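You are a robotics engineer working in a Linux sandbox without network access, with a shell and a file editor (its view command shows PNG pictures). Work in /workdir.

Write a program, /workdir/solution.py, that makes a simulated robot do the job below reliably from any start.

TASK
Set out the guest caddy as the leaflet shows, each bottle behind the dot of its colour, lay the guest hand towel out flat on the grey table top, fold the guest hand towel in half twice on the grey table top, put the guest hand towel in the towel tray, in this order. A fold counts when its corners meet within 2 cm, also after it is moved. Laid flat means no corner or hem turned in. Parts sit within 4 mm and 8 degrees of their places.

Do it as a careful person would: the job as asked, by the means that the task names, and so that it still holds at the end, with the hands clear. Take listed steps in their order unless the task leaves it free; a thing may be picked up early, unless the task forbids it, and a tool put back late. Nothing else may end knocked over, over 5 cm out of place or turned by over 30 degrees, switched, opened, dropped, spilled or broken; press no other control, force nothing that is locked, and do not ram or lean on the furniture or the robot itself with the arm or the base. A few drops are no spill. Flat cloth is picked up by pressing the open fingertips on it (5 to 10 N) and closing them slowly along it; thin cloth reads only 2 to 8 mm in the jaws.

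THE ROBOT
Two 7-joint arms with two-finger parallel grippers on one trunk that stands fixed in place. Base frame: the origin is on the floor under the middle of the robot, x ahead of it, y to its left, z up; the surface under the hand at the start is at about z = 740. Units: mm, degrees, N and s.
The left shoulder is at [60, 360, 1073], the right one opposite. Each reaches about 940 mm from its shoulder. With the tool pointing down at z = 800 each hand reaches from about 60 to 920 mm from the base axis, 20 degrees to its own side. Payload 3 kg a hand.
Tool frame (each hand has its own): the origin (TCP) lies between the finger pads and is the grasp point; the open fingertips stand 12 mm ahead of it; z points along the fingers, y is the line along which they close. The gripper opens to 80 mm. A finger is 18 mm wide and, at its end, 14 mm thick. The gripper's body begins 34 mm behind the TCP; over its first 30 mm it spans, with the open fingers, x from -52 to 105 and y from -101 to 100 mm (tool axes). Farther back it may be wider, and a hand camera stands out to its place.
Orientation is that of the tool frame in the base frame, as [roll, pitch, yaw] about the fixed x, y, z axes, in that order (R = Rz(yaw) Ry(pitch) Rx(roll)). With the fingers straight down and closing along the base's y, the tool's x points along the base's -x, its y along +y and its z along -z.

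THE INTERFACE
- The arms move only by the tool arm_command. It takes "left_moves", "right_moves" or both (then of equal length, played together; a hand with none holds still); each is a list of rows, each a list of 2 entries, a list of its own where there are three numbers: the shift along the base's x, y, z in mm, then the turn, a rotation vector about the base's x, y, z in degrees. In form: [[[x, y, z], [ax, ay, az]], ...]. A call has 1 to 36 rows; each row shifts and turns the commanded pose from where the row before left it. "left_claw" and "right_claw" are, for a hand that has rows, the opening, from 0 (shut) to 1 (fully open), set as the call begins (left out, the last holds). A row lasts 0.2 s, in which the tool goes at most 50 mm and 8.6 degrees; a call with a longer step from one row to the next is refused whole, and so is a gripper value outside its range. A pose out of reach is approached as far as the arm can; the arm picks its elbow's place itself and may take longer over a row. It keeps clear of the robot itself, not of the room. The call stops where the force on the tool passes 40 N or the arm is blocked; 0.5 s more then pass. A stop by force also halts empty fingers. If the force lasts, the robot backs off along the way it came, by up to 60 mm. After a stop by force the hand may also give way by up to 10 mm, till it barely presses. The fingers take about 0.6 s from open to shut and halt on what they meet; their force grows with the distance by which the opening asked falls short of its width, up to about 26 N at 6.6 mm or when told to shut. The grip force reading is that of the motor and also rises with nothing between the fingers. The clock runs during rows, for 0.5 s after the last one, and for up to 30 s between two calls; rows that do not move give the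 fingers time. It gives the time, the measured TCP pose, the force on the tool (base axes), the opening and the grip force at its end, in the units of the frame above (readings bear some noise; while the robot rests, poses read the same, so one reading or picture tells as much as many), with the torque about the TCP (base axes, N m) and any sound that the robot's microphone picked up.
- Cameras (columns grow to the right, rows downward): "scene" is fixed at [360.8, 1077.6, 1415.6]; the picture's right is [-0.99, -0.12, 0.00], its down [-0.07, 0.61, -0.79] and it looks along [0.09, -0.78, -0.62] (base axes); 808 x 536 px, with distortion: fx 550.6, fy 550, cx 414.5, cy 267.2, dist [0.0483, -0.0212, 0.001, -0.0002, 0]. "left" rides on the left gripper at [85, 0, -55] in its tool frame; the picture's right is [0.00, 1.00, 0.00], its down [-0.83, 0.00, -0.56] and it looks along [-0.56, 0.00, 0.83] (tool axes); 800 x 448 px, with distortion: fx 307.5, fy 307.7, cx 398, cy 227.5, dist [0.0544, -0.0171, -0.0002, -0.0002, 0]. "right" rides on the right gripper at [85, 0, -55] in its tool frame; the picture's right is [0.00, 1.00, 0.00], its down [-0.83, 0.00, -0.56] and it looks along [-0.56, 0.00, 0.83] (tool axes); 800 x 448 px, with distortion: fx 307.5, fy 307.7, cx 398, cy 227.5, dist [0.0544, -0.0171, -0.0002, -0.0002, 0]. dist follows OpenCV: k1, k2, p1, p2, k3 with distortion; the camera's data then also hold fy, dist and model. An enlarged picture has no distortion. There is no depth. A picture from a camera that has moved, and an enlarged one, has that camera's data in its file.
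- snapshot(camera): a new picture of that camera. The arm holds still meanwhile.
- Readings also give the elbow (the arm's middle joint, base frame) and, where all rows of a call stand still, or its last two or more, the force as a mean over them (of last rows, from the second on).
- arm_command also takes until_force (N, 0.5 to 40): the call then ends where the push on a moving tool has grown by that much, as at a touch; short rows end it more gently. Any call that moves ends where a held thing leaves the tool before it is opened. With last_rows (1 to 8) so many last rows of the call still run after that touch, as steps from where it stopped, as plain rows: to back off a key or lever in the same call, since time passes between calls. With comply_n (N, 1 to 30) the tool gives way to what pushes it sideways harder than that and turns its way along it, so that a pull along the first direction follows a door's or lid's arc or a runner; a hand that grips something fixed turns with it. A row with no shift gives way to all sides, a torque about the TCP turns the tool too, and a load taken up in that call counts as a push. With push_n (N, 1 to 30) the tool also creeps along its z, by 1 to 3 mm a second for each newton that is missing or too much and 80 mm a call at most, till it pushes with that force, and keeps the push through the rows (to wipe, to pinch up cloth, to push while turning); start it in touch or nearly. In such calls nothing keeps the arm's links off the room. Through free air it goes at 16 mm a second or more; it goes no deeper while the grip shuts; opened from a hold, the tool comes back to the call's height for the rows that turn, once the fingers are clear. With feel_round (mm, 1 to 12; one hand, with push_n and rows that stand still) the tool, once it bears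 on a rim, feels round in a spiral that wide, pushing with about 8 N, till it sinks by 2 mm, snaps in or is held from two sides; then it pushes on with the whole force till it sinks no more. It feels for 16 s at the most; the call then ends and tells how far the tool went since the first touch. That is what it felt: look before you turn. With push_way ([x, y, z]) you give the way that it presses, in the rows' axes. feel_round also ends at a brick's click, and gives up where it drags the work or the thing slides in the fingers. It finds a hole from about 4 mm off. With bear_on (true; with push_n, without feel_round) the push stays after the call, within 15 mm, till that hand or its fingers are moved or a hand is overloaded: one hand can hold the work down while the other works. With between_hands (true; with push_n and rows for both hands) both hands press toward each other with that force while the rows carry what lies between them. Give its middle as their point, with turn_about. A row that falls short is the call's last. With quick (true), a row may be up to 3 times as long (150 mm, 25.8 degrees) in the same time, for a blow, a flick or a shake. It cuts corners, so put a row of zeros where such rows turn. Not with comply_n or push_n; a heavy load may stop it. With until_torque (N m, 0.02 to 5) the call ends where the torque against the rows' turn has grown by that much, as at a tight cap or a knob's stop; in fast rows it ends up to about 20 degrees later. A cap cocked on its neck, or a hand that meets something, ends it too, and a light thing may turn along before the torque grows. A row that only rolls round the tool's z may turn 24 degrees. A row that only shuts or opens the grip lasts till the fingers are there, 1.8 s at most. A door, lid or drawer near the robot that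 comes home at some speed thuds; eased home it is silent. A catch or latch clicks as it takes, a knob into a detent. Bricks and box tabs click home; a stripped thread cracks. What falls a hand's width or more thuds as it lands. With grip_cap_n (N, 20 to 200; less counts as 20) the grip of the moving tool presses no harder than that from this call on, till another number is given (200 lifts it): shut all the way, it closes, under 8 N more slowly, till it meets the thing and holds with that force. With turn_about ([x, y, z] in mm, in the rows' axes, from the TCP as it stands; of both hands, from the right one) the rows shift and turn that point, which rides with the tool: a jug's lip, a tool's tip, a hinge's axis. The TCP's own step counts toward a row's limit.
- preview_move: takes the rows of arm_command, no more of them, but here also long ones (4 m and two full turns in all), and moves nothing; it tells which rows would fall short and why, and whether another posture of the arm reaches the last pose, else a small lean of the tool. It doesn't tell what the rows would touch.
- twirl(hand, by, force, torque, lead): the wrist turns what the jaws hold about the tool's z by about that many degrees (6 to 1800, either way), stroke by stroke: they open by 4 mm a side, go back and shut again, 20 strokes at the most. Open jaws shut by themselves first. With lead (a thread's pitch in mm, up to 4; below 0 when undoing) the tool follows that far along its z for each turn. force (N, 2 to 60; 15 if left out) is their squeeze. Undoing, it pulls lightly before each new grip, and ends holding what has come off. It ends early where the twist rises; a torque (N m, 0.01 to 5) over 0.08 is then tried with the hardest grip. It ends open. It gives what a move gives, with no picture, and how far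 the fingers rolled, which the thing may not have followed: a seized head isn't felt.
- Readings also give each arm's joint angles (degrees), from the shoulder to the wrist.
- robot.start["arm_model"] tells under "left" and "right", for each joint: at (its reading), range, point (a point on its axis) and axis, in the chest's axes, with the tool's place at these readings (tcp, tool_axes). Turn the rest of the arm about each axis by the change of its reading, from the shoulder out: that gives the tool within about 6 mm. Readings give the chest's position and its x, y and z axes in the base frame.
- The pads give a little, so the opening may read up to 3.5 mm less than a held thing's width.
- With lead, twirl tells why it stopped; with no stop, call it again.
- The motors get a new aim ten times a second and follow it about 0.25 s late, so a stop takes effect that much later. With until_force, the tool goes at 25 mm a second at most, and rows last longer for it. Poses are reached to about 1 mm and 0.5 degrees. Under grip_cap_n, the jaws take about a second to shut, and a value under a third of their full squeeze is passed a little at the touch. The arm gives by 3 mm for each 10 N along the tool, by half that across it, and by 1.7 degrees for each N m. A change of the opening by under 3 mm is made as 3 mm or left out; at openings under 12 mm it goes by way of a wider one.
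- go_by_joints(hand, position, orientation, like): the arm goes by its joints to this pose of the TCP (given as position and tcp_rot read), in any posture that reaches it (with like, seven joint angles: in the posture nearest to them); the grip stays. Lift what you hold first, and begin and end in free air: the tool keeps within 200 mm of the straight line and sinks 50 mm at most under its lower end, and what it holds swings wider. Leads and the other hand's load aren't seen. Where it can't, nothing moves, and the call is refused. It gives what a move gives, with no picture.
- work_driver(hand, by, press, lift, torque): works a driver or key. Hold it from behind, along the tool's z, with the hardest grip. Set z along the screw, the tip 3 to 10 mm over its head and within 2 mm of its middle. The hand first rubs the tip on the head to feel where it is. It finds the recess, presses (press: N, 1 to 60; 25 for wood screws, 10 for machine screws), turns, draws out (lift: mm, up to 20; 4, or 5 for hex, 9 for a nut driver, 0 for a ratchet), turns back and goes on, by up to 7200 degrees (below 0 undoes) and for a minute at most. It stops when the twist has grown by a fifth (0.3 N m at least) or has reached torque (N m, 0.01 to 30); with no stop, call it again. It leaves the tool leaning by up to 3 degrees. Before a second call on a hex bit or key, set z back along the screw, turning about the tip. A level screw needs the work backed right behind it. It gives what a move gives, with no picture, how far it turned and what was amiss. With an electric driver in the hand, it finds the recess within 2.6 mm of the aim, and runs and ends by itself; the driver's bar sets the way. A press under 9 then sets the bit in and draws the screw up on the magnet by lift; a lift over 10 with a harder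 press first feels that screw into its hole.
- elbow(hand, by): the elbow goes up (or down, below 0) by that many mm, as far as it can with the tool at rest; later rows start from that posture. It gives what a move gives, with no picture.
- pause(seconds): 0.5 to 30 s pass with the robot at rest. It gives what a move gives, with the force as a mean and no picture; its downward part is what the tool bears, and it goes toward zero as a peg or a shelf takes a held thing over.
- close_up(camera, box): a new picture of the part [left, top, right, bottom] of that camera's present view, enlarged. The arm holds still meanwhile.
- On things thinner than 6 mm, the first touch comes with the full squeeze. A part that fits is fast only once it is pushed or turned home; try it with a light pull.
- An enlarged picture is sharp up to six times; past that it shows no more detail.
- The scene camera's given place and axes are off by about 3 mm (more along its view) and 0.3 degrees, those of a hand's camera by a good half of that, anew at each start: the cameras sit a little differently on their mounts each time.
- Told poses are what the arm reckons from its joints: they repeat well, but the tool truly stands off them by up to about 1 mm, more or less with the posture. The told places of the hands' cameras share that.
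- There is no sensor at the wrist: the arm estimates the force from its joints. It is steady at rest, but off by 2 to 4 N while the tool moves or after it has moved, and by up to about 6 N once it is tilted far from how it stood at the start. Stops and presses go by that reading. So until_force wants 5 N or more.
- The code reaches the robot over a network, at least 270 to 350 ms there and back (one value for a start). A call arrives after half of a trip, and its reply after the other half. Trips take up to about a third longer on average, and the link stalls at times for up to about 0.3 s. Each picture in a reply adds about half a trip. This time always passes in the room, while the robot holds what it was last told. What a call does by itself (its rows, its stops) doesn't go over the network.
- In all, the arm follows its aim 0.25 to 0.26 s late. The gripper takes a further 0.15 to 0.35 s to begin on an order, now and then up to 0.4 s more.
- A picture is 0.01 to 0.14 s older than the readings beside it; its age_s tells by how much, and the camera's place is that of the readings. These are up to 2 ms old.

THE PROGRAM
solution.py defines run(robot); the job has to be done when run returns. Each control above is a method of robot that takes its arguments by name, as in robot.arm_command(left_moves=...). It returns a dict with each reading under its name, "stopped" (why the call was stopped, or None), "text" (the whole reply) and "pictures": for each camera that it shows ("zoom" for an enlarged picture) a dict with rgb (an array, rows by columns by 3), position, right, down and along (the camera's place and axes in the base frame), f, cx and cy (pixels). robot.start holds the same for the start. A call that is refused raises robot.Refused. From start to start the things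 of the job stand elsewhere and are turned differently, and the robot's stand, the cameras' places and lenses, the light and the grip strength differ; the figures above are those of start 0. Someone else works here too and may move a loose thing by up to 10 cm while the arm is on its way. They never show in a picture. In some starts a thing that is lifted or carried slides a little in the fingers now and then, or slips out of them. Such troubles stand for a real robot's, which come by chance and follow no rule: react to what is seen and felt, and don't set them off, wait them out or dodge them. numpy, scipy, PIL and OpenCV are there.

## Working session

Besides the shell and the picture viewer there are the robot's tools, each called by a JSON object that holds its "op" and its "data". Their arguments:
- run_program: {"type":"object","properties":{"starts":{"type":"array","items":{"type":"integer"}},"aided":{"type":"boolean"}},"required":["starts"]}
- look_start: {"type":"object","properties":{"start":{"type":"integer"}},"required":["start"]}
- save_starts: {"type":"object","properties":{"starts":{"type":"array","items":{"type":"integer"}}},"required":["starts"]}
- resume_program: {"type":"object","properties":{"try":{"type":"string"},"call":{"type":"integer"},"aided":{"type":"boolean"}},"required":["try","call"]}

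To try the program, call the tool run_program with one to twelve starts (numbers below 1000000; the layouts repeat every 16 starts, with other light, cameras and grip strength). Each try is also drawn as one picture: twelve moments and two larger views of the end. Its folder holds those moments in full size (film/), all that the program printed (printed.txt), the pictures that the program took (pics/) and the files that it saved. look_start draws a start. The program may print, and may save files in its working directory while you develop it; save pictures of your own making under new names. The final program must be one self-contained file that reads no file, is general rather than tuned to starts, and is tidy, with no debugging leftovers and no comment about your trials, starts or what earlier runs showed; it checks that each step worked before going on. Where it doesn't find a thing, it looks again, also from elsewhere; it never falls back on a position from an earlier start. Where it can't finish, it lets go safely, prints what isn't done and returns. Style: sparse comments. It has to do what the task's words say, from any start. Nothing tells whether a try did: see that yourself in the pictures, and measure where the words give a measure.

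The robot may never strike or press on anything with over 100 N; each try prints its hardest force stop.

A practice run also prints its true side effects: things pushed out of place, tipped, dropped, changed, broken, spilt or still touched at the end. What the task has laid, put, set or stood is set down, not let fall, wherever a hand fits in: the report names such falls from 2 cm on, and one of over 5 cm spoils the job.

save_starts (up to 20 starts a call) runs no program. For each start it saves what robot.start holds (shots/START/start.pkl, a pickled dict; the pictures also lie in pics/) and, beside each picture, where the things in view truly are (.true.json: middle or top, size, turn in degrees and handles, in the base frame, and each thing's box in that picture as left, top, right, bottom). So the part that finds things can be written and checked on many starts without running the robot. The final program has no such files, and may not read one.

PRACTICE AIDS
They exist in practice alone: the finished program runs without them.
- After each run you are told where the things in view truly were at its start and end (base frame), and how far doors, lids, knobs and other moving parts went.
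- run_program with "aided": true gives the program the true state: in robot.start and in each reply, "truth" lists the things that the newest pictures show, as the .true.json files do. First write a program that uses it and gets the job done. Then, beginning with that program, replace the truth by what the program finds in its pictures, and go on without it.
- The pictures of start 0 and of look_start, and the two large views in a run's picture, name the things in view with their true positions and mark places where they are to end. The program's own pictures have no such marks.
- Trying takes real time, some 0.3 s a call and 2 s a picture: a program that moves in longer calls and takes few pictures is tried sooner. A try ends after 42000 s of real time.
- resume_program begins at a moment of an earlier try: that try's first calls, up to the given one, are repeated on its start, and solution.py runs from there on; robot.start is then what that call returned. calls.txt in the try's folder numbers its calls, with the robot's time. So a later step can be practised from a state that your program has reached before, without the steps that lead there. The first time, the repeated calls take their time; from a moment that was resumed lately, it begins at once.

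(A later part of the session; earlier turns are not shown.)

{"op": "run_program", "data": {"starts": [258,261,262,272,273,275,276,279,280,283,285,286], "aided": true}}

```text
start 258: the program ran to its end; ended at 1967 s after 436 calls; force stops 0; side effects: none; picture: runs/045_start258/film.png
truly, at the start (base frame, mm): guest shampoo bottle middle [456.0, -272.0, 786.0], turned -75.0 degrees; guest conditioner bottle middle [504.0, -356.0, 786.0], turned -73.0 degrees; guest lotion bottle middle [627.0, -190.0, 786.0], turned 150.0 degrees; guest beaker middle [405.0, -535.0, 783.0], turned -145.0 degrees; guest soap dish middle [499.0, -126.0, 748.0], turned 168.0 degrees; guest soap middle [523.0, -475.0, 751.0], turned 98.0 degrees; guest toothbrush middle [399.0, -397.0, 761.0], turned 2.0 degrees; guest hand towel middle [534.0, -11.0, 763.0], its own corners [[572.0, -74.0, 743.0], [634.0, 3.0, 743.0], [595.0, 107.0, 743.0], [361.0, 25.0, 748.0]], 31% lying open; grey table top top [688.0, 0.0, 740.0], turned -90.0 degrees; towel tray top [577.0, 376.0, 746.0], turned -85.0 degrees; guest caddy middle [642.0, -360.0, 757.0], turned -90.0 degrees; toothbrush rest middle [400.0, -373.0, 749.0], turned -88.0 degrees; towel tray middle [577.0, 376.0, 757.0], turned -85.0 degrees; caddy leaflet middle [857.0, -412.0, 873.0], turned -87.0 degrees
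truly, at the end (base frame, mm): guest shampoo bottle middle [734.0, -260.0, 794.0], turned -82.0 degrees; guest conditioner bottle middle [729.0, -303.0, 794.0], turned -68.0 degrees; guest lotion bottle middle [722.0, -347.0, 794.0], turned 158.0 degrees; guest beaker middle [405.0, -535.0, 783.0], turned -145.0 degrees; guest soap dish middle [658.0, -282.0, 756.0], turned -98.0 degrees; guest soap middle [658.0, -282.0, 764.0], turned 83.0 degrees; guest toothbrush middle [401.0, -398.0, 762.0], turned 13.0 degrees; guest hand towel middle [534.0, -11.0, 762.0], its own corners [[572.0, -74.0, 743.0], [634.0, 3.0, 743.0], [595.0, 107.0, 743.0], [361.0, 25.0, 748.0]], 31% lying open; grey table top top [688.0, 0.0, 740.0], turned -90.0 degrees; towel tray top [577.0, 376.0, 746.0], turned -85.0 degrees
Stopped: time
Not done, caddy: beaker, toothbrush
Not done, towel: folding it and putting it in the tray

start 261: the program ran to its end; ended at 1501 s after 685 calls; force stops 1, the hardest at 40 N; side effects: none; picture: runs/045_start261/film.png
truly, at the start (base frame, mm): guest shampoo bottle middle [492.0, -516.0, 786.0], turned -79.0 degrees; guest conditioner bottle middle [552.0, -568.0, 786.0], turned -55.0 degrees; guest lotion bottle middle [561.0, -480.0, 786.0], turned -120.0 degrees; guest beaker middle [618.0, -748.0, 783.0], turned 58.0 degrees; guest soap dish middle [461.0, -425.0, 748.0], turned -48.0 degrees; guest soap middle [629.0, -357.0, 751.0], turned -159.0 degrees; guest toothbrush middle [439.0, -574.0, 761.0], turned 0.0 degrees; guest hand towel middle [586.0, -165.0, 762.0], its own corners [[618.0, -229.0, 743.0], [684.0, -155.0, 743.0], [655.0, -57.0, 743.0], [412.0, -122.0, 750.0]], 31% lying open; grey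 table top top [738.0, -200.0, 740.0], turned -90.0 degrees; towel tray top [592.0, 119.0, 746.0], turned -115.0 degrees; toothbrush rest middle [440.0, -550.0, 749.0], turned -90.0 degrees; towel tray middle [592.0, 119.0, 757.0], turned -115.0 degrees; guest caddy middle [692.0, -560.0, 757.0], turned -90.0 degrees
truly, at the end (base frame, mm): guest shampoo bottle middle [729.0, -463.0, 794.0], turned -79.0 degrees; guest conditioner bottle middle [728.0, -505.0, 794.0], turned -55.0 degrees; guest lotion bottle middle [729.0, -550.0, 794.0], turned -121.0 degrees; guest beaker middle [723.0, -606.0, 791.0], turned 58.0 degrees; guest soap dish middle [657.0, -495.0, 756.0], turned -90.0 degrees; guest soap middle [659.0, -495.0, 764.0], turned 90.0 degrees; guest toothbrush middle [728.0, -660.0, 832.0], turned -86.0 degrees; guest hand towel middle [519.0, -265.0, 749.0], its own corners [[536.0, -423.0, 748.0], [574.0, -453.0, 743.0], [578.0, -65.0, 743.0], [522.0, -73.0, 749.0]], 56% lying open; grey table top top [738.0, -200.0, 740.0], turned -90.0 degrees; towel tray top [592.0, 119.0, 746.0], turned -115.0 degrees; toothbrush rest middle [433.0, -547.0, 749.0], turned -91.0 degrees
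Not done, towel: its corners meeting within 2 cm

start 262: the program ran to its end; ended at 1064 s after 489 calls; force stops 0; side effects: none; picture: runs/045_start262/film.png
truly, at the start (base frame, mm): guest shampoo bottle middle [527.0, -348.0, 786.0], turned -116.0 degrees; guest conditioner bottle middle [572.0, -422.0, 786.0], turned -62.0 degrees; guest lotion bottle middle [544.0, -259.0, 786.0], turned -116.0 degrees; guest beaker middle [485.0, -512.0, 783.0], turned -132.0 degrees; guest soap dish middle [505.0, -194.0, 748.0], turned -174.0 degrees; guest soap middle [613.0, -581.0, 751.0], turned -149.0 degrees; guest toothbrush middle [459.0, -369.0, 761.0], turned 8.0 degrees; guest hand towel middle [559.0, 25.0, 762.0], its own corners [[569.0, -44.0, 743.0], [658.0, 7.0, 743.0], [660.0, 98.0, 743.0], [413.0, 118.0, 752.0]], 30% lying open; grey table top top [738.0, 0.0, 740.0], turned -90.0 degrees; towel tray top [644.0, 351.0, 746.0], turned -68.0 degrees; guest caddy middle [692.0, -360.0, 757.0], turned -90.0 degrees; toothbrush rest middle [457.0, -345.0, 749.0], turned -82.0 degrees; towel tray middle [644.0, 351.0, 757.0], turned -68.0 degrees; caddy leaflet middle [907.0, -366.0, 873.0], turned -98.0 degrees
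truly, at the end (base frame, mm): guest shampoo bottle middle [727.0, -261.0, 794.0], turned -116.0 degrees; guest conditioner bottle middle [727.0, -304.0, 794.0], turned -62.0 degrees; guest lotion bottle middle [727.0, -349.0, 794.0], turned -115.0 degrees; guest beaker middle [720.0, -407.0, 791.0], turned -132.0 degrees; guest soap dish middle [654.0, -293.0, 756.0], turned 90.0 degrees; guest soap middle [654.0, -293.0, 764.0], turned -90.0 degrees; guest toothbrush middle [727.0, -457.0, 832.0], turned -85.0 degrees; guest hand towel middle [649.0, 344.0, 758.0], its own corners [[724.0, 433.0, 749.0], [729.0, 432.0, 763.0], [724.0, 449.0, 757.0], [711.0, 446.0, 754.0]], 28% lying open; grey table top top [738.0, 0.0, 740.0], turned -90.0 degrees; towel tray top [644.0, 351.0, 746.0], turned -68.0 degrees
Done.

start 272: the program ran to its end; ended at 1511 s after 636 calls; force stops 0; side effects: none; picture: runs/045_start272/film.png
truly, at the start (base frame, mm): guest shampoo bottle middle [392.0, -57.0, 786.0], turned -105.0 degrees; guest conditioner bottle middle [401.0, -124.0, 786.0], turned -81.0 degrees; guest lotion bottle middle [530.0, 3.0, 786.0], turned 49.0 degrees; guest beaker middle [419.0, -332.0, 783.0], turned 76.0 degrees; guest soap dish middle [416.0, -207.0, 748.0], turned -90.0 degrees; guest soap middle [389.0, 14.0, 751.0], turned -128.0 degrees; guest toothbrush middle [327.0, -206.0, 761.0], turned -6.0 degrees; guest hand towel middle [465.0, 258.0, 761.0], its own corners [[486.0, 194.0, 743.0], [562.0, 259.0, 743.0], [553.0, 345.0, 743.0], [307.0, 329.0, 744.0]], 29% lying open; grey table top top [638.0, 200.0, 740.0], turned -90.0 degrees; towel tray top [496.0, 592.0, 746.0], turned -86.0 degrees; guest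 caddy middle [592.0, -160.0, 757.0], turned -90.0 degrees; caddy leaflet middle [829.0, -127.0, 873.0], turned -99.0 degrees; towel tray middle [496.0, 592.0, 757.0], turned -86.0 degrees; toothbrush rest middle [330.0, -182.0, 749.0], turned -96.0 degrees
truly, at the end (base frame, mm): guest shampoo bottle middle [627.0, -62.0, 794.0], turned -105.0 degrees; guest conditioner bottle middle [629.0, -105.0, 794.0], turned -80.0 degrees; guest lotion bottle middle [628.0, -151.0, 794.0], turned 49.0 degrees; guest beaker middle [621.0, -207.0, 791.0], turned 76.0 degrees; guest soap dish middle [556.0, -95.0, 756.0], turned -90.0 degrees; guest soap middle [555.0, -94.0, 764.0], turned -90.0 degrees; guest toothbrush middle [629.0, -259.0, 832.0], turned -88.0 degrees; guest hand towel middle [452.0, 230.0, 757.0], its own corners [[501.0, 121.0, 747.0], [505.0, 92.0, 745.0], [468.0, 379.0, 743.0], [452.0, 434.0, 743.0]], 31% lying open; grey table top top [638.0, 200.0, 740.0], turned -90.0 degrees; towel tray top [490.0, 594.0, 746.0], turned -87.0 degrees; towel tray middle [490.0, 594.0, 757.0], turned -87.0 degrees
Not done, towel: its corners meeting within 2 cm

start 273: the program ran to its end; ended at 1501 s after 678 calls; force stops 0; side effects: none; picture: runs/045_start273/film.png
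truly, at the start (base frame, mm): guest shampoo bottle middle [536.0, -304.0, 786.0], turned -77.0 degrees; guest conditioner bottle middle [527.0, -399.0, 786.0], turned -119.0 degrees; guest lotion bottle middle [709.0, -120.0, 786.0], turned 60.0 degrees; guest beaker middle [669.0, -528.0, 783.0], turned -93.0 degrees; guest soap dish middle [504.0, -160.0, 748.0], turned -106.0 degrees; guest soap middle [586.0, -470.0, 751.0], turned -98.0 degrees; guest toothbrush middle [471.0, -354.0, 761.0], turned 4.0 degrees; guest hand towel middle [665.0, 56.0, 762.0], its own corners [[708.0, -6.0, 743.0], [769.0, 61.0, 743.0], [714.0, 187.0, 743.0], [489.0, 79.0, 751.0]], 32% lying open; grey table top top [738.0, 0.0, 740.0], turned -90.0 degrees; towel tray top [702.0, 367.0, 746.0], turned -100.0 degrees; guest caddy middle [692.0, -360.0, 757.0], turned -90.0 degrees; toothbrush rest middle [470.0, -330.0, 749.0], turned -86.0 degrees; caddy leaflet middle [922.0, -384.0, 873.0], turned -86.0 degrees; towel tray middle [702.0, 367.0, 757.0], turned -100.0 degrees
truly, at the end (base frame, mm): guest shampoo bottle middle [730.0, -262.0, 794.0], turned -76.0 degrees; guest conditioner bottle middle [730.0, -306.0, 794.0], turned -119.0 degrees; guest lotion bottle middle [730.0, -350.0, 794.0], turned 60.0 degrees; guest beaker middle [722.0, -407.0, 791.0], turned -92.0 degrees; guest soap dish middle [657.0, -295.0, 756.0], turned -91.0 degrees; guest soap middle [657.0, -294.0, 764.0], turned -90.0 degrees; guest toothbrush middle [728.0, -459.0, 832.0], turned -87.0 degrees; guest hand towel middle [633.0, 33.0, 743.0], its own corners [[805.0, -113.0, 743.0], [804.0, 183.0, 743.0], [430.0, 176.0, 743.0], [427.0, -110.0, 747.0]], 95% lying open; grey table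 top top [738.0, 0.0, 740.0], turned -90.0 degrees; towel tray top [702.0, 367.0, 746.0], turned -100.0 degrees
Not done, towel: its corners meeting within 2 cm

start 275: the program ran to its end; ended at 621 s after 335 calls; force stops 0; side effects: none; picture: runs/045_start275/film.png
truly, at the start (base frame, mm): guest shampoo bottle middle [403.0, -168.0, 786.0], turned -92.0 degrees; guest conditioner bottle middle [491.0, -309.0, 786.0], turned -75.0 degrees; guest lotion bottle middle [489.0, -104.0, 786.0], turned 80.0 degrees; guest beaker middle [482.0, -374.0, 783.0], turned 179.0 degrees; guest soap dish middle [374.0, -439.0, 748.0], turned 0.0 degrees; guest soap middle [457.0, -239.0, 751.0], turned -39.0 degrees; guest toothbrush middle [331.0, -274.0, 761.0], turned -35.0 degrees; guest hand towel middle [467.0, 102.0, 761.0], its own corners [[466.0, 32.0, 743.0], [560.0, 66.0, 743.0], [583.0, 159.0, 743.0], [339.0, 221.0, 748.0]], 30% lying open; grey table top top [638.0, 100.0, 740.0], turned -90.0 degrees; towel tray top [487.0, 505.0, 746.0], turned -81.0 degrees; guest caddy middle [592.0, -260.0, 757.0], turned -90.0 degrees; towel tray middle [487.0, 505.0, 757.0], turned -81.0 degrees; toothbrush rest middle [346.0, -255.0, 749.0], turned -125.0 degrees; caddy leaflet middle [802.0, -172.0, 873.0], turned -92.0 degrees
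truly, at the end (base frame, mm): guest shampoo bottle middle [628.0, -161.0, 794.0], turned -92.0 degrees; guest conditioner bottle middle [628.0, -205.0, 794.0], turned -75.0 degrees; guest lotion bottle middle [629.0, -250.0, 794.0], turned 80.0 degrees; guest beaker middle [622.0, -306.0, 791.0], turned 179.0 degrees; guest soap dish middle [556.0, -193.0, 756.0], turned 90.0 degrees; guest soap middle [557.0, -194.0, 764.0], turned -90.0 degrees; guest toothbrush middle [628.0, -359.0, 832.0], turned -88.0 degrees; guest hand towel middle [491.0, 497.0, 758.0], its own corners [[573.0, 574.0, 749.0], [589.0, 564.0, 766.0], [590.0, 581.0, 756.0], [573.0, 580.0, 755.0]], 28% lying open; grey table top top [638.0, 100.0, 740.0], turned -90.0 degrees; towel tray top [487.0, 505.0, 746.0], turned -81.0 degrees; towel tray middle [487.0, 505.0, 757.0], turned -81.0 degrees
Done.

start 276: the program ran to its end; ended at 1401 s after 655 calls; force stops 0; side effects: none; picture: runs/045_start276/film.png
truly, at the start (base frame, mm): guest shampoo bottle middle [550.0, -338.0, 786.0], turned 27.0 degrees; guest conditioner bottle middle [585.0, -401.0, 786.0], turned -96.0 degrees; guest lotion bottle middle [581.0, -191.0, 786.0], turned -83.0 degrees; guest beaker middle [630.0, -569.0, 783.0], turned -133.0 degrees; guest soap dish middle [673.0, -110.0, 748.0], turned -72.0 degrees; guest soap middle [519.0, -411.0, 751.0], turned -126.0 degrees; guest toothbrush middle [468.0, -244.0, 761.0], turned 3.0 degrees; guest hand towel middle [595.0, -6.0, 767.0], its own corners [[601.0, -80.0, 743.0], [709.0, -117.0, 758.0], [673.0, -50.0, 778.0], [507.0, 121.0, 765.0]], 23% lying open; grey table top top [738.0, 0.0, 740.0], turned -90.0 degrees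; towel tray top [681.0, 419.0, 746.0], turned -72.0 degrees; toothbrush rest middle [468.0, -220.0, 749.0], turned -87.0 degrees; towel tray middle [681.0, 419.0, 757.0], turned -72.0 degrees; guest caddy middle [692.0, -360.0, 757.0], turned -90.0 degrees
truly, at the end (base frame, mm): guest shampoo bottle middle [728.0, -261.0, 794.0], turned 27.0 degrees; guest conditioner bottle middle [727.0, -306.0, 794.0], turned -96.0 degrees; guest lotion bottle middle [728.0, -349.0, 794.0], turned -80.0 degrees; guest beaker middle [721.0, -406.0, 791.0], turned -134.0 degrees; guest soap dish middle [656.0, -295.0, 756.0], turned -90.0 degrees; guest soap middle [656.0, -295.0, 764.0], turned -91.0 degrees; guest toothbrush middle [727.0, -459.0, 832.0], turned -85.0 degrees; guest hand towel middle [691.0, 413.0, 758.0], its own corners [[758.0, 514.0, 753.0], [763.0, 517.0, 758.0], [768.0, 503.0, 775.0], [759.0, 502.0, 749.0]], 27% lying open; towel tray top [681.0, 419.0, 746.0], turned -72.0 degrees
Done.

start 279: the program ran to its end; ended at 1529 s after 686 calls; force stops 0; side effects: none; picture: runs/045_start279/film.png
truly, at the start (base frame, mm): guest shampoo bottle middle [517.0, -238.0, 786.0], turned -74.0 degrees; guest conditioner bottle middle [457.0, -206.0, 786.0], turned -107.0 degrees; guest lotion bottle middle [632.0, -84.0, 786.0], turned -81.0 degrees; guest beaker middle [518.0, -423.0, 783.0], turned -135.0 degrees; guest soap dish middle [443.0, -84.0, 748.0], turned -19.0 degrees; guest soap middle [459.0, -317.0, 751.0], turned -97.0 degrees; guest toothbrush middle [390.0, -254.0, 761.0], turned 3.0 degrees; guest hand towel middle [560.0, 168.0, 761.0], its own corners [[583.0, 101.0, 743.0], [658.0, 165.0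, 743.0], [643.0, 267.0, 743.0], [400.0, 240.0, 750.0]], 31% lying open; grey table top top [688.0, 100.0, 740.0], turned -90.0 degrees; towel tray top [634.0, 421.0, 746.0], turned -79.0 degrees; guest caddy middle [642.0, -260.0, 757.0], turned -90.0 degrees; toothbrush rest middle [390.0, -230.0, 749.0], turned -87.0 degrees; caddy leaflet middle [878.0, -207.0, 873.0], turned -90.0 degrees; towel tray middle [634.0, 421.0, 757.0], turned -79.0 degrees
truly, at the end (base frame, mm): guest shampoo bottle middle [677.0, -161.0, 794.0], turned -74.0 degrees; guest conditioner bottle middle [678.0, -205.0, 794.0], turned -106.0 degrees; guest lotion bottle middle [677.0, -249.0, 794.0], turned -80.0 degrees; guest beaker middle [671.0, -306.0, 791.0], turned -135.0 degrees; guest soap dish middle [606.0, -194.0, 756.0], turned -90.0 degrees; guest soap middle [604.0, -195.0, 764.0], turned -90.0 degrees; guest toothbrush middle [678.0, -358.0, 832.0], turned -88.0 degrees; guest hand towel middle [445.0, 86.0, 758.0], its own corners [[374.0, 231.0, 743.0], [528.0, 141.0, 749.0], [532.0, -75.0, 743.0], [455.0, -65.0, 755.0]], 39% lying open; grey table top top [688.0, 100.0, 740.0], turned -90.0 degrees; towel tray top [634.0, 421.0, 746.0], turned -79.0 degrees
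Not done, towel: its corners meeting within 2 cm

start 280: the program ran to its end; ended at 1461 s after 639 calls; force stops 0; side effects: none; picture: runs/045_start280/film.png
truly, at the start (base frame, mm): guest shampoo bottle middle [458.0, -277.0, 786.0], turned -167.0 degrees; guest conditioner bottle middle [514.0, -324.0, 786.0], turned -109.0 degrees; guest lotion bottle middle [515.0, -236.0, 786.0], turned -18.0 degrees; guest beaker middle [502.0, -511.0, 783.0], turned -84.0 degrees; guest soap dish middle [501.0, -132.0, 748.0], turned 102.0 degrees; guest soap middle [500.0, -423.0, 751.0], turned -83.0 degrees; guest toothbrush middle [395.0, -379.0, 761.0], turned 1.0 degrees; guest hand towel middle [535.0, 144.0, 766.0], its own corners [[567.0, 83.0, 743.0], [632.0, 150.0, 743.0], [606.0, 247.0, 773.0], [369.0, 194.0, 744.0]], 28% lying open; grey table top top [688.0, 50.0, 740.0], turned -90.0 degrees; towel tray top [646.0, 365.0, 746.0], turned -64.0 degrees; guest caddy middle [642.0, -310.0, 757.0], turned -90.0 degrees; toothbrush rest middle [396.0, -355.0, 749.0], turned -89.0 degrees; towel tray middle [646.0, 365.0, 757.0], turned -64.0 degrees; caddy leaflet middle [851.0, -211.0, 873.0], turned -88.0 degrees
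truly, at the end (base frame, mm): guest shampoo bottle middle [677.0, -211.0, 794.0], turned -165.0 degrees; guest conditioner bottle middle [678.0, -256.0, 794.0], turned -108.0 degrees; guest lotion bottle middle [677.0, -301.0, 794.0], turned -16.0 degrees; guest beaker middle [671.0, -357.0, 791.0], turned -84.0 degrees; guest soap dish middle [605.0, -243.0, 756.0], turned 90.0 degrees; guest soap middle [603.0, -243.0, 764.0], turned -90.0 degrees; guest toothbrush middle [679.0, -410.0, 832.0], turned -88.0 degrees; guest hand towel middle [644.0, 361.0, 759.0], its own corners [[718.0, 449.0, 773.0], [723.0, 445.0, 749.0], [722.0, 454.0, 755.0], [712.0, 463.0, 763.0]], 27% lying open; grey table top top [688.0, 50.0, 740.0], turned -90.0 degrees; towel tray top [646.0, 365.0, 746.0], turned -64.0 degrees
Done.

start 283: the program ran to its end; ended at 984 s after 480 calls; force stops 0; side effects: none; picture: runs/045_start283/film.png
truly, at the start (base frame, mm): guest shampoo bottle middle [463.0, -386.0, 786.0], turned -68.0 degrees; guest conditioner bottle middle [537.0, -498.0, 786.0], turned 90.0 degrees; guest lotion bottle middle [633.0, -244.0, 786.0], turned -102.0 degrees; guest beaker middle [435.0, -598.0, 783.0], turned -54.0 degrees; guest soap dish middle [478.0, -240.0, 748.0], turned -113.0 degrees; guest soap middle [613.0, -631.0, 751.0], turned 162.0 degrees; guest toothbrush middle [398.0, -417.0, 761.0], turned -5.0 degrees; guest hand towel middle [600.0, -21.0, 762.0], its own corners [[631.0, -82.0, 743.0], [697.0, -12.0, 743.0], [682.0, 71.0, 743.0], [441.0, 39.0, 752.0]], 29% lying open; grey table top top [688.0, -50.0, 740.0], turned -90.0 degrees; towel tray top [575.0, 299.0, 746.0], turned -113.0 degrees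; toothbrush rest middle [401.0, -393.0, 749.0], turned -95.0 degrees; guest caddy middle [642.0, -410.0, 757.0], turned -90.0 degrees; towel tray middle [575.0, 299.0, 757.0], turned -113.0 degrees
truly, at the end (base frame, mm): guest shampoo bottle middle [679.0, -312.0, 794.0], turned -68.0 degrees; guest conditioner bottle middle [679.0, -355.0, 794.0], turned 90.0 degrees; guest lotion bottle middle [679.0, -400.0, 794.0], turned -87.0 degrees; guest beaker middle [672.0, -457.0, 791.0], turned -54.0 degrees; guest soap dish middle [606.0, -345.0, 756.0], turned -90.0 degrees; guest soap middle [606.0, -344.0, 764.0], turned 90.0 degrees; guest toothbrush middle [678.0, -510.0, 832.0], turned -85.0 degrees; guest hand towel middle [577.0, 302.0, 758.0], its own corners [[649.0, 207.0, 753.0], [650.0, 203.0, 758.0], [659.0, 219.0, 768.0], [666.0, 218.0, 749.0]], 27% lying open; grey table top top [688.0, -50.0, 740.0], turned -90.0 degrees; towel tray top [575.0, 299.0, 746.0], turned -113.0 degrees; toothbrush rest middle [401.0, -393.0, 749.0], turned -95.0 degrees
Done.

start 285: the program ran to its end; ended at 736 s after 395 calls; force stops 0; side effects: none; picture: runs/045_start285/film.png
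truly, at the start (base frame, mm): guest shampoo bottle middle [350.0, -200.0, 786.0], turned -107.0 degrees; guest conditioner bottle middle [384.0, -343.0, 786.0], turned 98.0 degrees; guest lotion bottle middle [425.0, -22.0, 786.0], turned -17.0 degrees; guest beaker middle [564.0, -435.0, 783.0], turned 168.0 degrees; guest soap dish middle [242.0, -96.0, 748.0], turned -101.0 degrees; guest soap middle [296.0, -398.0, 751.0], turned -89.0 degrees; guest toothbrush middle [235.0, -243.0, 761.0], turned 5.0 degrees; guest hand towel middle [417.0, 142.0, 761.0], its own corners [[420.0, 74.0, 743.0], [514.0, 119.0, 743.0], [526.0, 203.0, 743.0], [281.0, 246.0, 749.0]], 31% lying open; grey table top top [538.0, 100.0, 740.0], turned -90.0 degrees; towel tray top [393.0, 394.0, 746.0], turned -75.0 degrees; caddy leaflet middle [745.0, -130.0, 873.0], turned -85.0 degrees; guest caddy middle [492.0, -260.0, 757.0], turned -90.0 degrees; towel tray middle [393.0, 394.0, 757.0], turned -75.0 degrees; toothbrush rest middle [235.0, -219.0, 749.0], turned -85.0 degrees
truly, at the end (base frame, mm): guest conditioner bottle middle [528.0, -205.0, 794.0], turned 68.0 degrees; guest lotion bottle middle [528.0, -248.0, 794.0], turned -16.0 degrees; guest beaker middle [521.0, -306.0, 791.0], turned 169.0 degrees; guest soap dish middle [456.0, -193.0, 756.0], turned -90.0 degrees; guest soap middle [455.0, -193.0, 764.0], turned 91.0 degrees; guest toothbrush middle [528.0, -358.0, 832.0], turned -90.0 degrees; guest hand towel middle [401.0, 388.0, 757.0], its own corners [[486.0, 466.0, 768.0], [475.0, 473.0, 749.0], [480.0, 483.0, 754.0], [480.0, 483.0, 760.0]], 27% lying open; towel tray top [393.0, 394.0, 746.0], turned -75.0 degrees; towel tray middle [393.0,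 394.0, 757.0], turned -75.0 degrees
Done.

start 286: the program ran to its end; ended at 690 s after 356 calls; force stops 0; side effects: none; picture: runs/045_start286/film.png
truly, at the start (base frame, mm): guest shampoo bottle middle [348.0, -100.0, 786.0], turned -17.0 degrees; guest conditioner bottle middle [383.0, -300.0, 786.0], turned -146.0 degrees; guest lotion bottle middle [438.0, -33.0, 786.0], turned 175.0 degrees; guest beaker middle [305.0, -399.0, 783.0], turned -75.0 degrees; guest soap dish middle [352.0, -14.0, 748.0], turned -147.0 degrees; guest soap middle [342.0, -167.0, 751.0], turned 94.0 degrees; guest toothbrush middle [287.0, -214.0, 761.0], turned 0.0 degrees; guest hand towel middle [445.0, 213.0, 761.0], its own corners [[448.0, 145.0, 743.0], [541.0, 188.0, 743.0], [555.0, 268.0, 743.0], [309.0, 320.0, 748.0]], 30% lying open; grey table top top [588.0, 150.0, 740.0], turned -90.0 degrees; towel tray top [449.0, 557.0, 746.0], turned -61.0 degrees; towel tray middle [449.0, 557.0, 757.0], turned -61.0 degrees; guest caddy middle [542.0, -210.0, 757.0], turned -90.0 degrees; caddy leaflet middle [765.0, -162.0, 873.0], turned -89.0 degrees; toothbrush rest middle [288.0, -190.0, 749.0], turned -90.0 degrees
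truly, at the end (base frame, mm): guest shampoo bottle middle [577.0, -111.0, 794.0], turned -17.0 degrees; guest conditioner bottle middle [578.0, -157.0, 794.0], turned -175.0 degrees; guest lotion bottle middle [578.0, -200.0, 794.0], turned 175.0 degrees; guest beaker middle [573.0, -258.0, 791.0], turned -91.0 degrees; guest soap dish middle [506.0, -144.0, 756.0], turned 89.0 degrees; guest soap middle [505.0, -144.0, 764.0], turned -90.0 degrees; guest toothbrush middle [579.0, -309.0, 832.0], turned -88.0 degrees; guest hand towel middle [453.0, 554.0, 758.0], its own corners [[521.0, 647.0, 749.0], [527.0, 646.0, 768.0], [525.0, 661.0, 758.0], [513.0, 656.0, 754.0]], 28% lying open; grey table top top [588.0, 150.0, 740.0], turned -90.0 degrees; towel tray middle [449.0, 557.0, 757.0], turned -61.0 degrees
Done.
```

```bash
cd /workdir; grep -vE "hems" runs/045_start258/log.txt | cut -c1-220 | head -70; cat /tmp/s44.sh
```

```text
8 10.7 plan green bottle -> [Plan(0 right [ 455. -272.  804.    0.    0.    0.] [ 677. -262.  812.    0.    0.    0.]) True]   
33 57.0 is_home green bottle . -> True [0.74, 0.73] T[680.0, -263.0] z748.0 tilt0 yaw-75.0 seat[ 677.7 -262.2] 
33 57.0 put_in green bottle -> True [0.71, 0.77, 0.67, 0.81, 0.62]  
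36 60.4 plan yellow bottle -> [Plan(2 right [ 502. -357.  804.   90.    0.    0.] [ 677. -306.  812.   90.    0.    0.]) True]   
  STOP 42 75.1 stopped in row 3 (right hand): the held thing left the tool; the commanded pose is now the measured one
  STOP 55 95.9 stopped in row 4 (right hand): the force on the tool changed by as much as was asked; the commanded pose now lies on the row's line, as far along as the tool go
  STOP 62 105.6 stopped in row 4 (right hand): the force on the tool changed by as much as was asked; the commanded pose now lies on the row's line, as far along as the tool go
  STOP 68 113.7 stopped in row 4 (right hand): the force on the tool changed by as much as was asked; the commanded pose now lies on the row's line, as far along as the tool go
  STOP 74 122.1 stopped in row 4 (right hand): the force on the tool changed by as much as was asked; the commanded pose now lies on the row's line, as far along as the tool go
  STOP 80 130.5 stopped in row 5 (right hand): the force on the tool changed by as much as was asked; the commanded pose now lies on the row's line, as far along as the tool go
  STOP 86 138.8 stopped in row 4 (right hand): the force on the tool changed by as much as was asked; the commanded pose now lies on the row's line, as far along as the tool go
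  STOP 90 144.4 stopped in row 4 (right hand): the force on the tool changed by as much as was asked; the commanded pose now lies on the row's line, as far along as the tool go
  STOP 96 152.8 stopped in row 4 (right hand): the force on the tool changed by as much as was asked; the commanded pose now lies on the row's line, as far along as the tool go
  STOP 99 158.6 stopped in row 5 (right hand): the force on the tool changed by as much as was asked; the commanded pose now lies on the row's line, as far along as the tool go
102 164.5 put_in yellow bottle -> True [0.76, 0.33, 0.37, 0.35, 0.46]  cpu3
107 171.4 plan yellow bottle -> [Plan(22 right [ 500. -359.  806.   30.   10.    6.] [ 727. -303.  814.   37.   10.    7.]) True]   
  STOP 125 203.0 stopped in row 9 (right hand): the force on the tool changed by as much as was asked; the commanded pose now lies on the row's line, as far along as the tool go
129 208.5 is_home yellow bottle . -> True [0.63, 0.63] T[730.0, -304.0] z748.0 tilt0 yaw-68.0 seat[ 728.6 -303.8] 
129 208.5 put_in yellow bottle -> True [0.78, 0.78, 0.6, 0.77, 0.6]  
134 215.4 plan pink bottle -> [Plan(13 right [ 626. -190.  804.   30.    0.    0.] [ 721. -347.  812.   37.    0.    0.]) True]   
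159 266.6 is_home pink bottle . -> True [0.64, 0.64] T[723.0, -347.0] z748.0 tilt0 yaw157.0 seat[ 721.6 -347.7] 
159 266.6 put_in pink bottle -> True [0.8, 0.76, 0.75, 0.68, 0.61]  
167 270.2 plan beaker -> [None False]   cpu4
173 270.2 plan beaker -> [None False]   cpu3
173 270.2 put_in beaker -> False   cpu7
176 284.2 plan toothbrush -> [Plan(7 right [ 401. -464.  758.   92.   -0.   15.] [ 706. -457.  899.   82.  -10.  -74.]) True]   
178 289.6 put_in toothbrush -> True [0.31]  
187 356.0 plan toothbrush -> [Plan(7 right [ 400. -464.  755.   92.   -0.   16.] [ 706. -457.  899.   82.  -10.  -74.]) True]   
189 384.2 put_in toothbrush -> True [0.21, 0.35]  
198 452.3 plan toothbrush -> [Plan(9 right [ 399. -464.  754.   91.   -0.   11.] [ 706. -457.  899.   82.  -11.  -79.]) True]   
207 496.0 put_in toothbrush -> True [0.32, 0.42]  
216 561.8 plan toothbrush -> [Plan(15 right [ 394. -464.  760.   85.    2.   21.] [ 707. -449.  899.   82.  -10.  -74.]) True]   
218 589.2 put_in toothbrush -> True [0.23, 0.25]  
227 655.6 plan toothbrush -> [Plan(16 right [ 394. -465.  760.   85.    2.   21.] [ 707. -449.  899.   82.  -10.  -74.]) True]   
229 683.9 put_in toothbrush -> True [0.26, 0.3]  
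238 749.3 plan toothbrush -> [Plan(15 right [ 394. -464.  760.   85.    2.   20.] [ 707. -449.  899.   82.  -10.  -74.]) True]   
240 776.8 put_in toothbrush -> True [0.26, 0.28]  
249 841.1 plan toothbrush -> [Plan(15 right [ 394. -465.  760.   85.    2.   21.] [ 707. -449.  899.   82.  -10.  -74.]) True]   
251 870.5 put_in toothbrush -> True [0.21, 0.28]  
260 937.2 plan toothbrush -> [Plan(15 right [ 394. -464.  760.   85.    2.   21.] [ 707. -448.  899.   82.  -10.  -74.]) True]   
262 966.3 put_in toothbrush -> True [0.25, 0.27]  
267 975.0 plan soap dish -> [Plan(66 right [ 457. -119.  761.   78.    2.   10.] [ 661. -241.  769.   -8.   10.   -1.]) True]   
  STOP 276 1016.2 stopped in row 9 (right hand): the held thing left the tool; the commanded pose is now the measured one
280 1023.6 put_in soap dish -> True [0.64]  
285 1029.5 plan soap dish -> [Plan(85 right [ 565. -204.  763.  211.   -8.   -5.] [ 661. -241.  769.   -8.   10.   -1.]) True]   
  STOP 304 1096.8 stopped in row 2 (right hand): the force on the tool changed by as much as was asked; the commanded pose now lies on the row's line, as far along as the tool go
308 1102.3 is_home soap dish . -> True [0.55, 0.68] T[658.0, -282.0] z748.0 tilt0 yaw-98.0 seat[ 656.4 -281. ] 
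308 1102.3 put_in soap dish -> True [0.55, 0.69, 0.49, 0.74, 0.51]  
313 1108.2 plan soap -> [Plan(44 right [ 520. -475.  763.    8.   10.    1.] [ 654. -281.  778.   -8.   10.   -1.]) True]   
336 1163.8 is_home soap . -> True [0.52, 0.85] T[658.0, -282.0] z753.0 tilt0 yaw83.0 seat[ 656.5 -279. ] 
336 1163.8 put_in soap -> True [0.85, 0.87, 0.42, 0.19, 0.16]  
346 1170.5 plan beaker -> [None False]   cpu4
346 1170.5 put_in beaker -> False   cpu4
355 1262.0 plan toothbrush -> [Plan(15 right [ 395. -464.  761.   85.    2.   21.] [ 706. -448.  899.   82.  -10.  -74.]) True]   
357 1289.9 put_in toothbrush -> True [0.23, 0.28]  
366 1355.4 plan toothbrush -> [Plan(15 right [ 395. -464.  761.   85.    2.   21.] [ 706. -448.  899.   82.  -10.  -74.]) True]   
368 1383.1 put_in toothbrush -> True [0.26, 0.27]  
377 1448.8 plan toothbrush -> [Plan(15 right [ 394. -465.  759.   85.    2.   21.] [ 706. -448.  899.   82.  -10.  -74.]) True]   
379 1477.5 put_in toothbrush -> True [0.26, 0.26]  
388 1544.0 plan toothbrush -> [Plan(15 right [ 394. -464.  760.   85.    2.   21.] [ 706. -448.  899.   82.  -10.  -74.]) True]   
390 1572.7 put_in toothbrush -> True [0.24, 0.3]  
399 1638.7 plan toothbrush -> [Plan(15 right [ 394. -465.  759.   85.    2.   21.] [ 706. -448.  899.   82.  -10.  -74.]) True]   
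401 1667.1 put_in toothbrush -> True [0.22, 0.27]  
410 1735.8 plan toothbrush -> [Plan(15 right [ 394. -465.  759.   85.    2.   20.] [ 706. -448.  899.   82.  -10.  -74.]) True]   
412 1762.8 put_in toothbrush -> True [0.22, 0.29]  
421 1831.2 plan toothbrush -> [Plan(15 right [ 395. -464.  761.   85.    2.   20.] [ 707. -448.  899.   82.  -10.  -74.]) True]   
423 1860.0 put_in toothbrush -> True [0.25, 0.33]  
432 1927.5 plan toothbrush -> [Plan(15 right [ 395. -464.  760.   85.    2.   20.] [ 706. -448.  899.   82.  -10.  -74.]) True]   
434 1957.6 put_in toothbrush -> True [0.26, 0.36]  
434 1957.6 set_out -> [beaker toothbrush] [0.73, 0.67, 0.67, 0.67, 0.84]  cpu1384
for n in "$@"; do echo "== $n"; awk '/choose_site/{p=1} p' /workdir/runs/$n/log.txt | grep -vE "gauge|TRIM|shift|STOP.*force on the tool changed|drop lean|PREVIEW|sight 25|INSP|lay sure|would fall|hems|is_flat -> True|unfold ->|see_brush|look_over|judge" | sed -E 's/ \[\(\[.*\)\]//; s/pinch -> //; s/, 7([0-9][0-9])\]/|\1]/g; s/, /,/g; s/ pitch.*//; s/\]\] [01]\.[0-9]+ [78].*/]]/; s/^[0-9]+ //; s/draw_taut [0-9.]+ ->/taut/; s/stopped in row [0-9]+//; s/; the commanded.*//; /look a0.2[456] \[2/d; /look a0.(49|5[012]) \[/s/ \[\[.*//; /look a(0.9[89]|1.0)/s/ \[\[.*//; /look a/s/ \[\[.*//; /pleat/s/ \[\[.*//; s/\.[0-9] / /' | cut -c1-110 | tr '\n' ';' | sed 's/  */ /g; s/;\([0-9.]* \(ERR\|TRAY\|DONE\)\)/\n\1/g'; echo; done
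```

```bash
cd /workdir; for f in runs/045_start*/log.txt; do echo "== $f"; grep -E "ERR1|ERR2|TRAY|judge|choose_site|set_out|left the tool" $f | cut -c1-130 | awk '/judge/{j=$5; next} {print $0, j; j=""}' | sed -E 's/stopped in row.*left the tool.*/SLIP/'; done
```

```text
== runs/045_start258/log.txt
  STOP 42 75.1 SLIP
  STOP 276 1016.2 SLIP
434 1957.6 set_out -> [beaker toothbrush] [0.73, 0.67, 0.67, 0.67, 0.84]  cpu1384 
== runs/045_start261/log.txt
437 855.5 set_out -> [] [0.68, 0.63, 0.65, 0.63, 0.79]  cpu142 
447 865.6 choose_site -> None  [ 422.8 -226.4] [ 622.8 -226.4] -1 edge 387 cpu2 
509 1020.0 ERR1 0 [-11, 13, 13] [12, 15, 7] 21.77
578 1186.9 ERR1 0 [-11, 9, 11] [-19, 16, 7] 22.27
  STOP 669 1450.8 SLIP
683 1493.9 set_out -> []    
== runs/045_start262/log.txt
206 371.7 set_out -> [] [0.72, 0.74, 0.74, 0.74, 0.83]  cpu14 
212 379.4 choose_site -> None  [413.8  20.6] [653.8 -19.4] 1 edge 386 cpu3 
259 494.2 ERR1 0 [-11, 16, 18] [25, 23, 0] 32.34
343 718.8 ERR1 0 [-11, 10, 12] [11, 22, 4] 21.90
409 880.8 ERR1 1 [-5, 14, 14] [11, 14, 0] 19.59
458 989.7 ERR2 True 11.8 [[-3, 16, 13], [9, 15, 20], [3, 8, 24]] 17 
483 1045.3 TRAY True 17.2 [[-7, 17, 14], [6, 15, 17], [4, -3, 23]] 23 
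488 1058.8 set_out -> []    
== runs/045_start272/log.txt
  STOP 204 359.7 SLIP
244 434.4 set_out -> [] [0.68, 0.65, 0.63, 0.34, 0.71]  cpu20 
245 434.4 choose_site -> None  [369.9 283.7] [569.9 243.7] 1 edge 286 cpu2 
308 579.9 ERR1 1 [-6, 10, 7] [2, 14, 13] 17.71
  STOP 479 1050.4 SLIP
635 1506.6 set_out -> []    
== runs/045_start273/log.txt
205 345.5 set_out -> [] [0.74, 0.74, 0.71, 0.74, 0.79]  cpu14 
214 355.6 choose_site -> None  [422.2  10.4] [622.2  10.4] 1 edge 386 cpu3 
297 571.4 ERR1 1 [-5, 11, 4] [11, 20, 15] 17.80
361 703.0 ERR2 True 19.1 [[-6, 11, 8], [1, 12, 12], [-3, -3, 29]] 16 
402 787.3 TRAY False 20.4 [[-8, 12, 14], [6, 7, 15], [7, -11, 39]] 27 
413 799.7 choose_site -> None  [422.2  34.4] [622.2  34.4] 1 edge 386 cpu3 
676 1494.9 set_out -> []    
== runs/045_start275/log.txt
224 376.0 set_out -> [] [0.69, 0.64, 0.64, 0.66, 0.83]  cpu19 
225 376.0 choose_site -> None  [419.6 220.9] [619.6 180.9] 1 edge 288 cpu2 
272 487.3 ERR1 1 [-13, 7, 7] [2, 9, 6] 17.90
303 555.1 ERR2 True 14.9 [[-13, 9, 9], [0, 13, 14], [-3, -3, 27]] 16 
328 601.5 TRAY True 17.7 [[1, 6, 15], [18, 4, 16], [14, -12, 26]] 23 
333 614.6 set_out -> []    
== runs/045_start276/log.txt
202 311.9 set_out -> [soap dish soap] [0.68, 0.56, 0.6, 0.53, 0.82]  cpu23 
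270 441.0 set_out -> [] [0.68, 0.58, 0.83, 0.46, 0.46]  cpu5 
277 450.4 choose_site -> None  [421.3  12.1] [621.3  52.1] 1 edge 385 cpu3 
  STOP 306 526.3 SLIP
578 1234.2 ERR1 1 [-4, 8, 7] [7, 16, 8] 17.51
608 1301.0 ERR2 True 18.3 [[-4, 8, 9], [-4, 16, 13], [-7, -3, 26]] 19 
649 1381.9 TRAY True 14.5 [[3, 12, 13], [8, 13, 18], [9, -2, 35]] 16 
654 1396.2 set_out -> []    
== runs/045_start279/log.txt
  STOP 158 273.8 SLIP
219 372.0 set_out -> [] [0.73, 0.65, 0.69, 0.65, 0.76]  cpu15 
220 372.0 choose_site -> None  [355.5  70.8] [555.5  70.8] 1 edge 336 cpu3 
267 488.7 ERR1 0 [-8, 11, 10] [-14, 10, 6] 21.10
313 590.7 ERR1 1 [-12, 10, 7] [1, 12, 9] 19.06
363 698.8 ERR2 False 35.7 [[-12, 10, 8], [-4, 33, 21], [-7, 16, 26]] 33 
  STOP 466 946.2 SLIP
  STOP 504 1060.6 SLIP
564 1202.9 ERR1 0 [-11, 8, 4] [-6, 18, 6] 49.48
  STOP 670 1482.1 SLIP
685 1525.0 set_out -> []    
== runs/045_start280/log.txt
  STOP 71 124.3 SLIP
246 422.6 set_out -> [] [0.72, 0.77, 0.77, 0.77, 0.84]  cpu15 
247 422.6 choose_site -> None  [349.2   7.1] [549.2   7.1] 1 edge 337 cpu3 
453 1002.1 ERR1 0 [-42, 1, 44] [-44, 16, 15] 52.62
576 1319.6 ERR1 1 [-2, 11, 7] [5, 15, 5] 19.40
607 1391.5 ERR2 True 16.1 [[-2, 11, 9], [-3, 24, 19], [-4, 8, 31]] 24 
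632 1441.5 TRAY True 16.1 [[3, 9, 15], [-2, 21, 23], [-3, 6, 33]] 21 
638 1456.6 set_out -> []    
== runs/045_start283/log.txt
196 329.3 set_out -> [] [0.66, 0.73, 0.67, 0.7, 0.71]  cpu13 
205 340.1 choose_site -> None  [372.9 -44.9] [572.9 -44.9] -1 edge 337 cpu4 
307 597.5 ERR1 0 [-9, 13, 5] [18, 20, -1] 20.34
398 803.8 ERR1 1 [-7, 9, 6] [14, 17, 9] 17.73
429 869.3 ERR2 True 16.5 [[-8, 10, 9], [-4, 15, 13], [-14, 2, 24]] 16 
473 965.9 TRAY True 18.3 [[-12, 17, 13], [-9, 20, 18], [-7, 2, 28]] 22 
478 978.0 set_out -> []    
== runs/045_start285/log.txt
271 456.6 set_out -> [] [0.72, 0.78, 0.79, 0.78, 0.76]  cpu21 
276 466.4 choose_site -> None  [214.2  41.2] [414.2  41.2] 1 edge 186 cpu3 
334 601.3 ERR1 1 [-1, 11, 5] [9, 19, 9] 17.14
363 665.0 ERR2 True 13.7 [[-1, 11, 9], [-2, 14, 15], [-8, 1, 29]] 14 
388 716.0 TRAY True 17.9 [[7, 8, 14], [7, 8, 20], [9, -10, 28]] 18 
394 730.9 set_out -> []    
== runs/045_start286/log.txt
222 392.7 set_out -> [] [0.69, 0.68, 0.68, 0.26, 0.69]  cpu20 
223 392.7 choose_site -> None  [369.2 227.9] [569.2 187.9] 1 edge 237 cpu2 
275 515.9 ERR1 1 [-12, 10, 8] [5, 15, 5] 18.24
307 588.0 ERR2 True 14.6 [[-12, 9, 8], [-1, 17, 15], [-4, 2, 26]] 17 
348 669.3 TRAY True 18.2 [[-3, 12, 14], [10, 10, 18], [5, -4, 28]] 17 
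354 683.6 set_out -> []    
```

```bash
cd /workdir; bash /tmp/s44.sh 045_start272 045_start273 045_start276
```

```text
== 045_start272
434 choose_site -> None [369.9 283.7] [569.9 243.7] 1 edge 286 cpu2;445 look a0.29 [186,180,191,233];468 pleat -> True [8.1];477 drag -> True ;479 look a0.37 False;506 True L1/1 d34 gap[4.7,5.0];514 taut 127.38 ;539 look a0.99 [411,296,412,292];562 True L1/1 d34 gap[4.7,4.7]
579 ERR1 1 [-6,10,7] [2,14,13];591 look a0.51 [203,304,206,303];619 True L2/2 d56 gap[7.1,11.5]; SHORT 328 626 right hand out of reach,approached as far as the arm can row 4 (row 4: the arm would meet the ;634 put_down -> False ;653 look a0.29 [222,184,207,140];669 pleat -> True [13.0];678 drag -> True ;682 look a0.30 [221,184,206,152];703 True L1/1 d34 gap[5.9,5.0]; lay short;711 taut 100.00 ;739 look a0.24 False;761 False L1/1 d34 gap[None,None] [None,None];774 look a0.25 False;801 True L1/1 d38 gap[8.1,5.6]; lay short;810 taut 131.35 ;834 look a0.31 False;860 True L1/1 d34 gap[10.2,4.7]; lay short;874 taut 176.88 ;874 crosswise_site -> [389.9 333.7] ;899 look a0.73 False;923 True L1/1 d34 gap[5.3,4.3]; lay short;928 taut 115.10 ;954 look a0.47 False;978 True L1/1 d34 gap[3.7,4.7];984 taut 128.55 ;1012 look a0.87 False;1047 True L1/1 d34 gap[4.7,2.5]; STOP 479 1050 (right hand): the held thing left the tool;1072 put_down -> False ;1076 look a0.36 False; STOP 492 1089 (left hand): the arm was blocked (arm near the other arm);1106 True L1/1 d34 gap[5.0,4.7];1117 taut 168.15 ;1117 crosswise_site -> [389.9 333.7] ;1141 look a0.79 [240,370,288,376];1164 True L1/1 d34 gap[3.1,12.1]; lay short;1170 taut 122.45 ;1196 look a0.46 [158,345,212,330];1219 True L1/1 d34 gap[16.1,5.0]; lay short;1227 taut 138.86 ;1251 look a0.32 [96,369,122,387];1274 True L1/1 d34 gap[5.3,4.7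]; lay short;1288 taut 187.20 ;1288 crosswise_site -> [389.9 333.7] ;1311 look a0.50 [43,393,203,440];1344 True L1/1 d34 gap[4.7,4.7]; lay short;1357 taut 189.62 ;1357 crosswise_site -> [389.9 333.7] ;1381 look a0.50 False;1406 True L1/1 d34 gap[4.7,5.9]; lay short;1413 taut 125.12 ;1439 look a0.41 [208,339,125,362];1463 True L1/1 d34 gap[5.0,14.9]; lay short;1470 taut 124.38 ;1488 GIVEUP time;1506 set_out -> [] 
1506 DONE {'caddy': [],'towel': ['its corners meeting within 2 cm']};
== 045_start273
355 choose_site -> None [422.2 10.4] [622.2 10.4] 1 edge 386 cpu3;362 look a0.32 False;382 True L1/1 d34 gap[5.1,4.8];391 taut 125.35 ;416 look a0.95 [403,295,408,293];416 is_flat -> False ;438 True L1/1 d34 gap[4.2,4.5]; lay short;450 taut 183.39 ;450 crosswise_site -> [442.2 60.4] ;478 look a0.83 [250,404,288,395];497 True L1/1 d34 gap[4.5,4.5];506 taut 128.60 ;534 look a0.99 [415,297,413,293];554 True L1/1 d34 gap[4.8,4.5]
571 ERR1 1 [-5,11,4] [11,20,15];581 look a0.51 [210,306,208,304];611 True L2/2 d56 gap[5.7,6.9];656 True L4/1 d44 gap[3.3];687 True L4/1 d44 gap[3.3]
703 ERR2 True 19.1 [[-6,11,8],[1,12,12],[-3,-3,29]] 16;729 True L4/4 d66 gap[15.6];745 transfer -> True ;772 True L4/1 d44 gap[3.9]
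787 TRAY False 20.4 [[-8,12,14],[6,7,15],[7,-11,39]] 27;792 transfer -> False ;794 transfer -> False ;796 transfer -> False ;797 transfer -> False ;799 choose_site -> None [422.2 34.4] [622.2 34.4] 1 edge 386 cpu3;799 transfer -> False ;827 True L4/1 d44 gap[4.5];844 shake_out -> None ;859 look a0.39 [390,172,397,42];879 True L1/1 d34 gap[3.6,3.6]; lay short;893 taut 188.33 ;893 crosswise_site -> [442.2 84.4] ;919 look a0.57 [299,378,60,448];940 True L1/1 d34 gap[6.6,4.8]; lay short;947 taut 133.98 ;973 look a0.64 [254,297,276,302];991 True L1/1 d34 gap[4.5,4.8];998 taut 132.04 ;1026 look a0.96 [397,302,397,298];1026 is_flat -> False ;1045 True L1/1 d34 gap[3.9,3.9];1051 taut 128.77 ;1076 look a0.95 [392,302,396,294];1095 True L1/1 d34 gap[3.9,3.9];1100 taut 127.95 ;1126 look a0.94 [391,302,390,291];1144 True L1/1 d34 gap[4.5,3.9];1150 taut 127.52 ;1176 look a0.94 [389,305,394,292];1195 True L1/1 d34 gap[4.5,3.6];1201 taut 129.91 ;1234 look a0.94 [391,303,390,292];1253 True L1/1 d34 gap[4.2,3.0];1259 taut 128.84 ;1285 look a0.95 [395,302,392,293];1305 True L1/1 d34 gap[4.2,3.0];1311 taut 126.12 ;1337 look a0.96 [395,302,394,292];1356 True L1/1 d34 gap[4.2,4.2];1362 taut 127.08 ;1387 look a0.95 [395,302,394,289];1405 True L1/1 d34 gap[4.8,4.2];1411 taut 126.02 ;1437 look a0.95 [395,302,395,294];1456 True L1/1 d34 gap[4.8,4.8];1463 taut 127.22 ;1479 GIVEUP time;1494 set_out -> [] 
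1494 DONE {'caddy': [],'towel': ['its corners meeting within 2 cm']};
== 045_start276
450 choose_site -> None [421.3 12.1] [621.3 52.1] 1 edge 385 cpu3;456 look a0.26 [61,229,171,279];477 True L1/1 d34 gap[4.5,5.5]; lay short;484 taut 111.77 ;507 look a0.44 [167,299,246,238]; STOP 306 526 (left hand): the held thing left the tool;531 True L1/1 d34 gap[5.0,5.2]; lay short;538 taut 121.65 ;561 look a0.31 [127,323,81,345];579 False L1/1 d34 gap[None,None] [None,None];591 look a0.31 False;606 False L1/1 d38 gap[None,None] [None,None];618 look a0.31 False;636 False L1/1 d42 gap[None,None] [None,None];646 look a0.32 [131,344,47,363];666 True L1/1 d42 gap[13.0,13.8]; lay short;674 taut 127.87 ;701 look a0.35 False;722 True L1/1 d34 gap[9.5,4.8]; lay short;736 taut 189.22 ;736 crosswise_site -> [441.3 62.1] ;764 look a0.45 [115,408,171,379];785 True L1/1 d34 gap[4.0,7.0]; lay short;793 taut 128.22 ;815 look a0.45 [147,337,169,365];834 True L1/1 d34 gap[5.5,12.5]; lay short;841 taut 120.50 ;865 look a0.31 False;895 False L1/1 d34 gap[0.0,15.8];905 look a0.31 False;934 False L1/1 d38 gap[0.0,17.0];947 look a0.31 False;969 True L1/1 d42 gap[9.8,9.2]; lay short;976 taut 128.45 ;998 look a0.26 [68,395,69,397];1016 False L1/1 d34 gap[None,None] [None,None];1026 look a0.27 False;1048 True L1/1 d38 gap[14.0,6.0]; lay short;1054 taut 115.11 ;1077 look a0.30 [182,342,70,379];1098 True L1/1 d34 gap[4.5,14.8]; lay short;1110 taut 170.68 ;1110 crosswise_site -> [441.3 62.1] ;1137 look a0.64 [291,396,76,452];1157 True L1/1 d34 gap[4.5,4.5];1163 taut 128.00 ;1196 look a0.98 [412,297,413,289];1216 True L1/1 d34 gap[3.0,3.0]
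1234 ERR1 1 [-4,8,7] [7,16,8];1244 look a0.50 [206,304,204,299];1269 True L2/2 d56 gap[7.0,10.0]
1301 ERR2 True 18.3 [[-4,8,9],[-4,16,13],[-7,-3,26]] 19;1327 True L4/4 d66 gap[18.5];1343 transfer -> True ;1368 True L4/1 d44 gap[4.8]
1381 TRAY True 14.5 [[3,12,13],[8,13,18],[9,-2,35]] 16;1396 set_out -> [] 
1396 DONE {'caddy': [],'towel': []};
```

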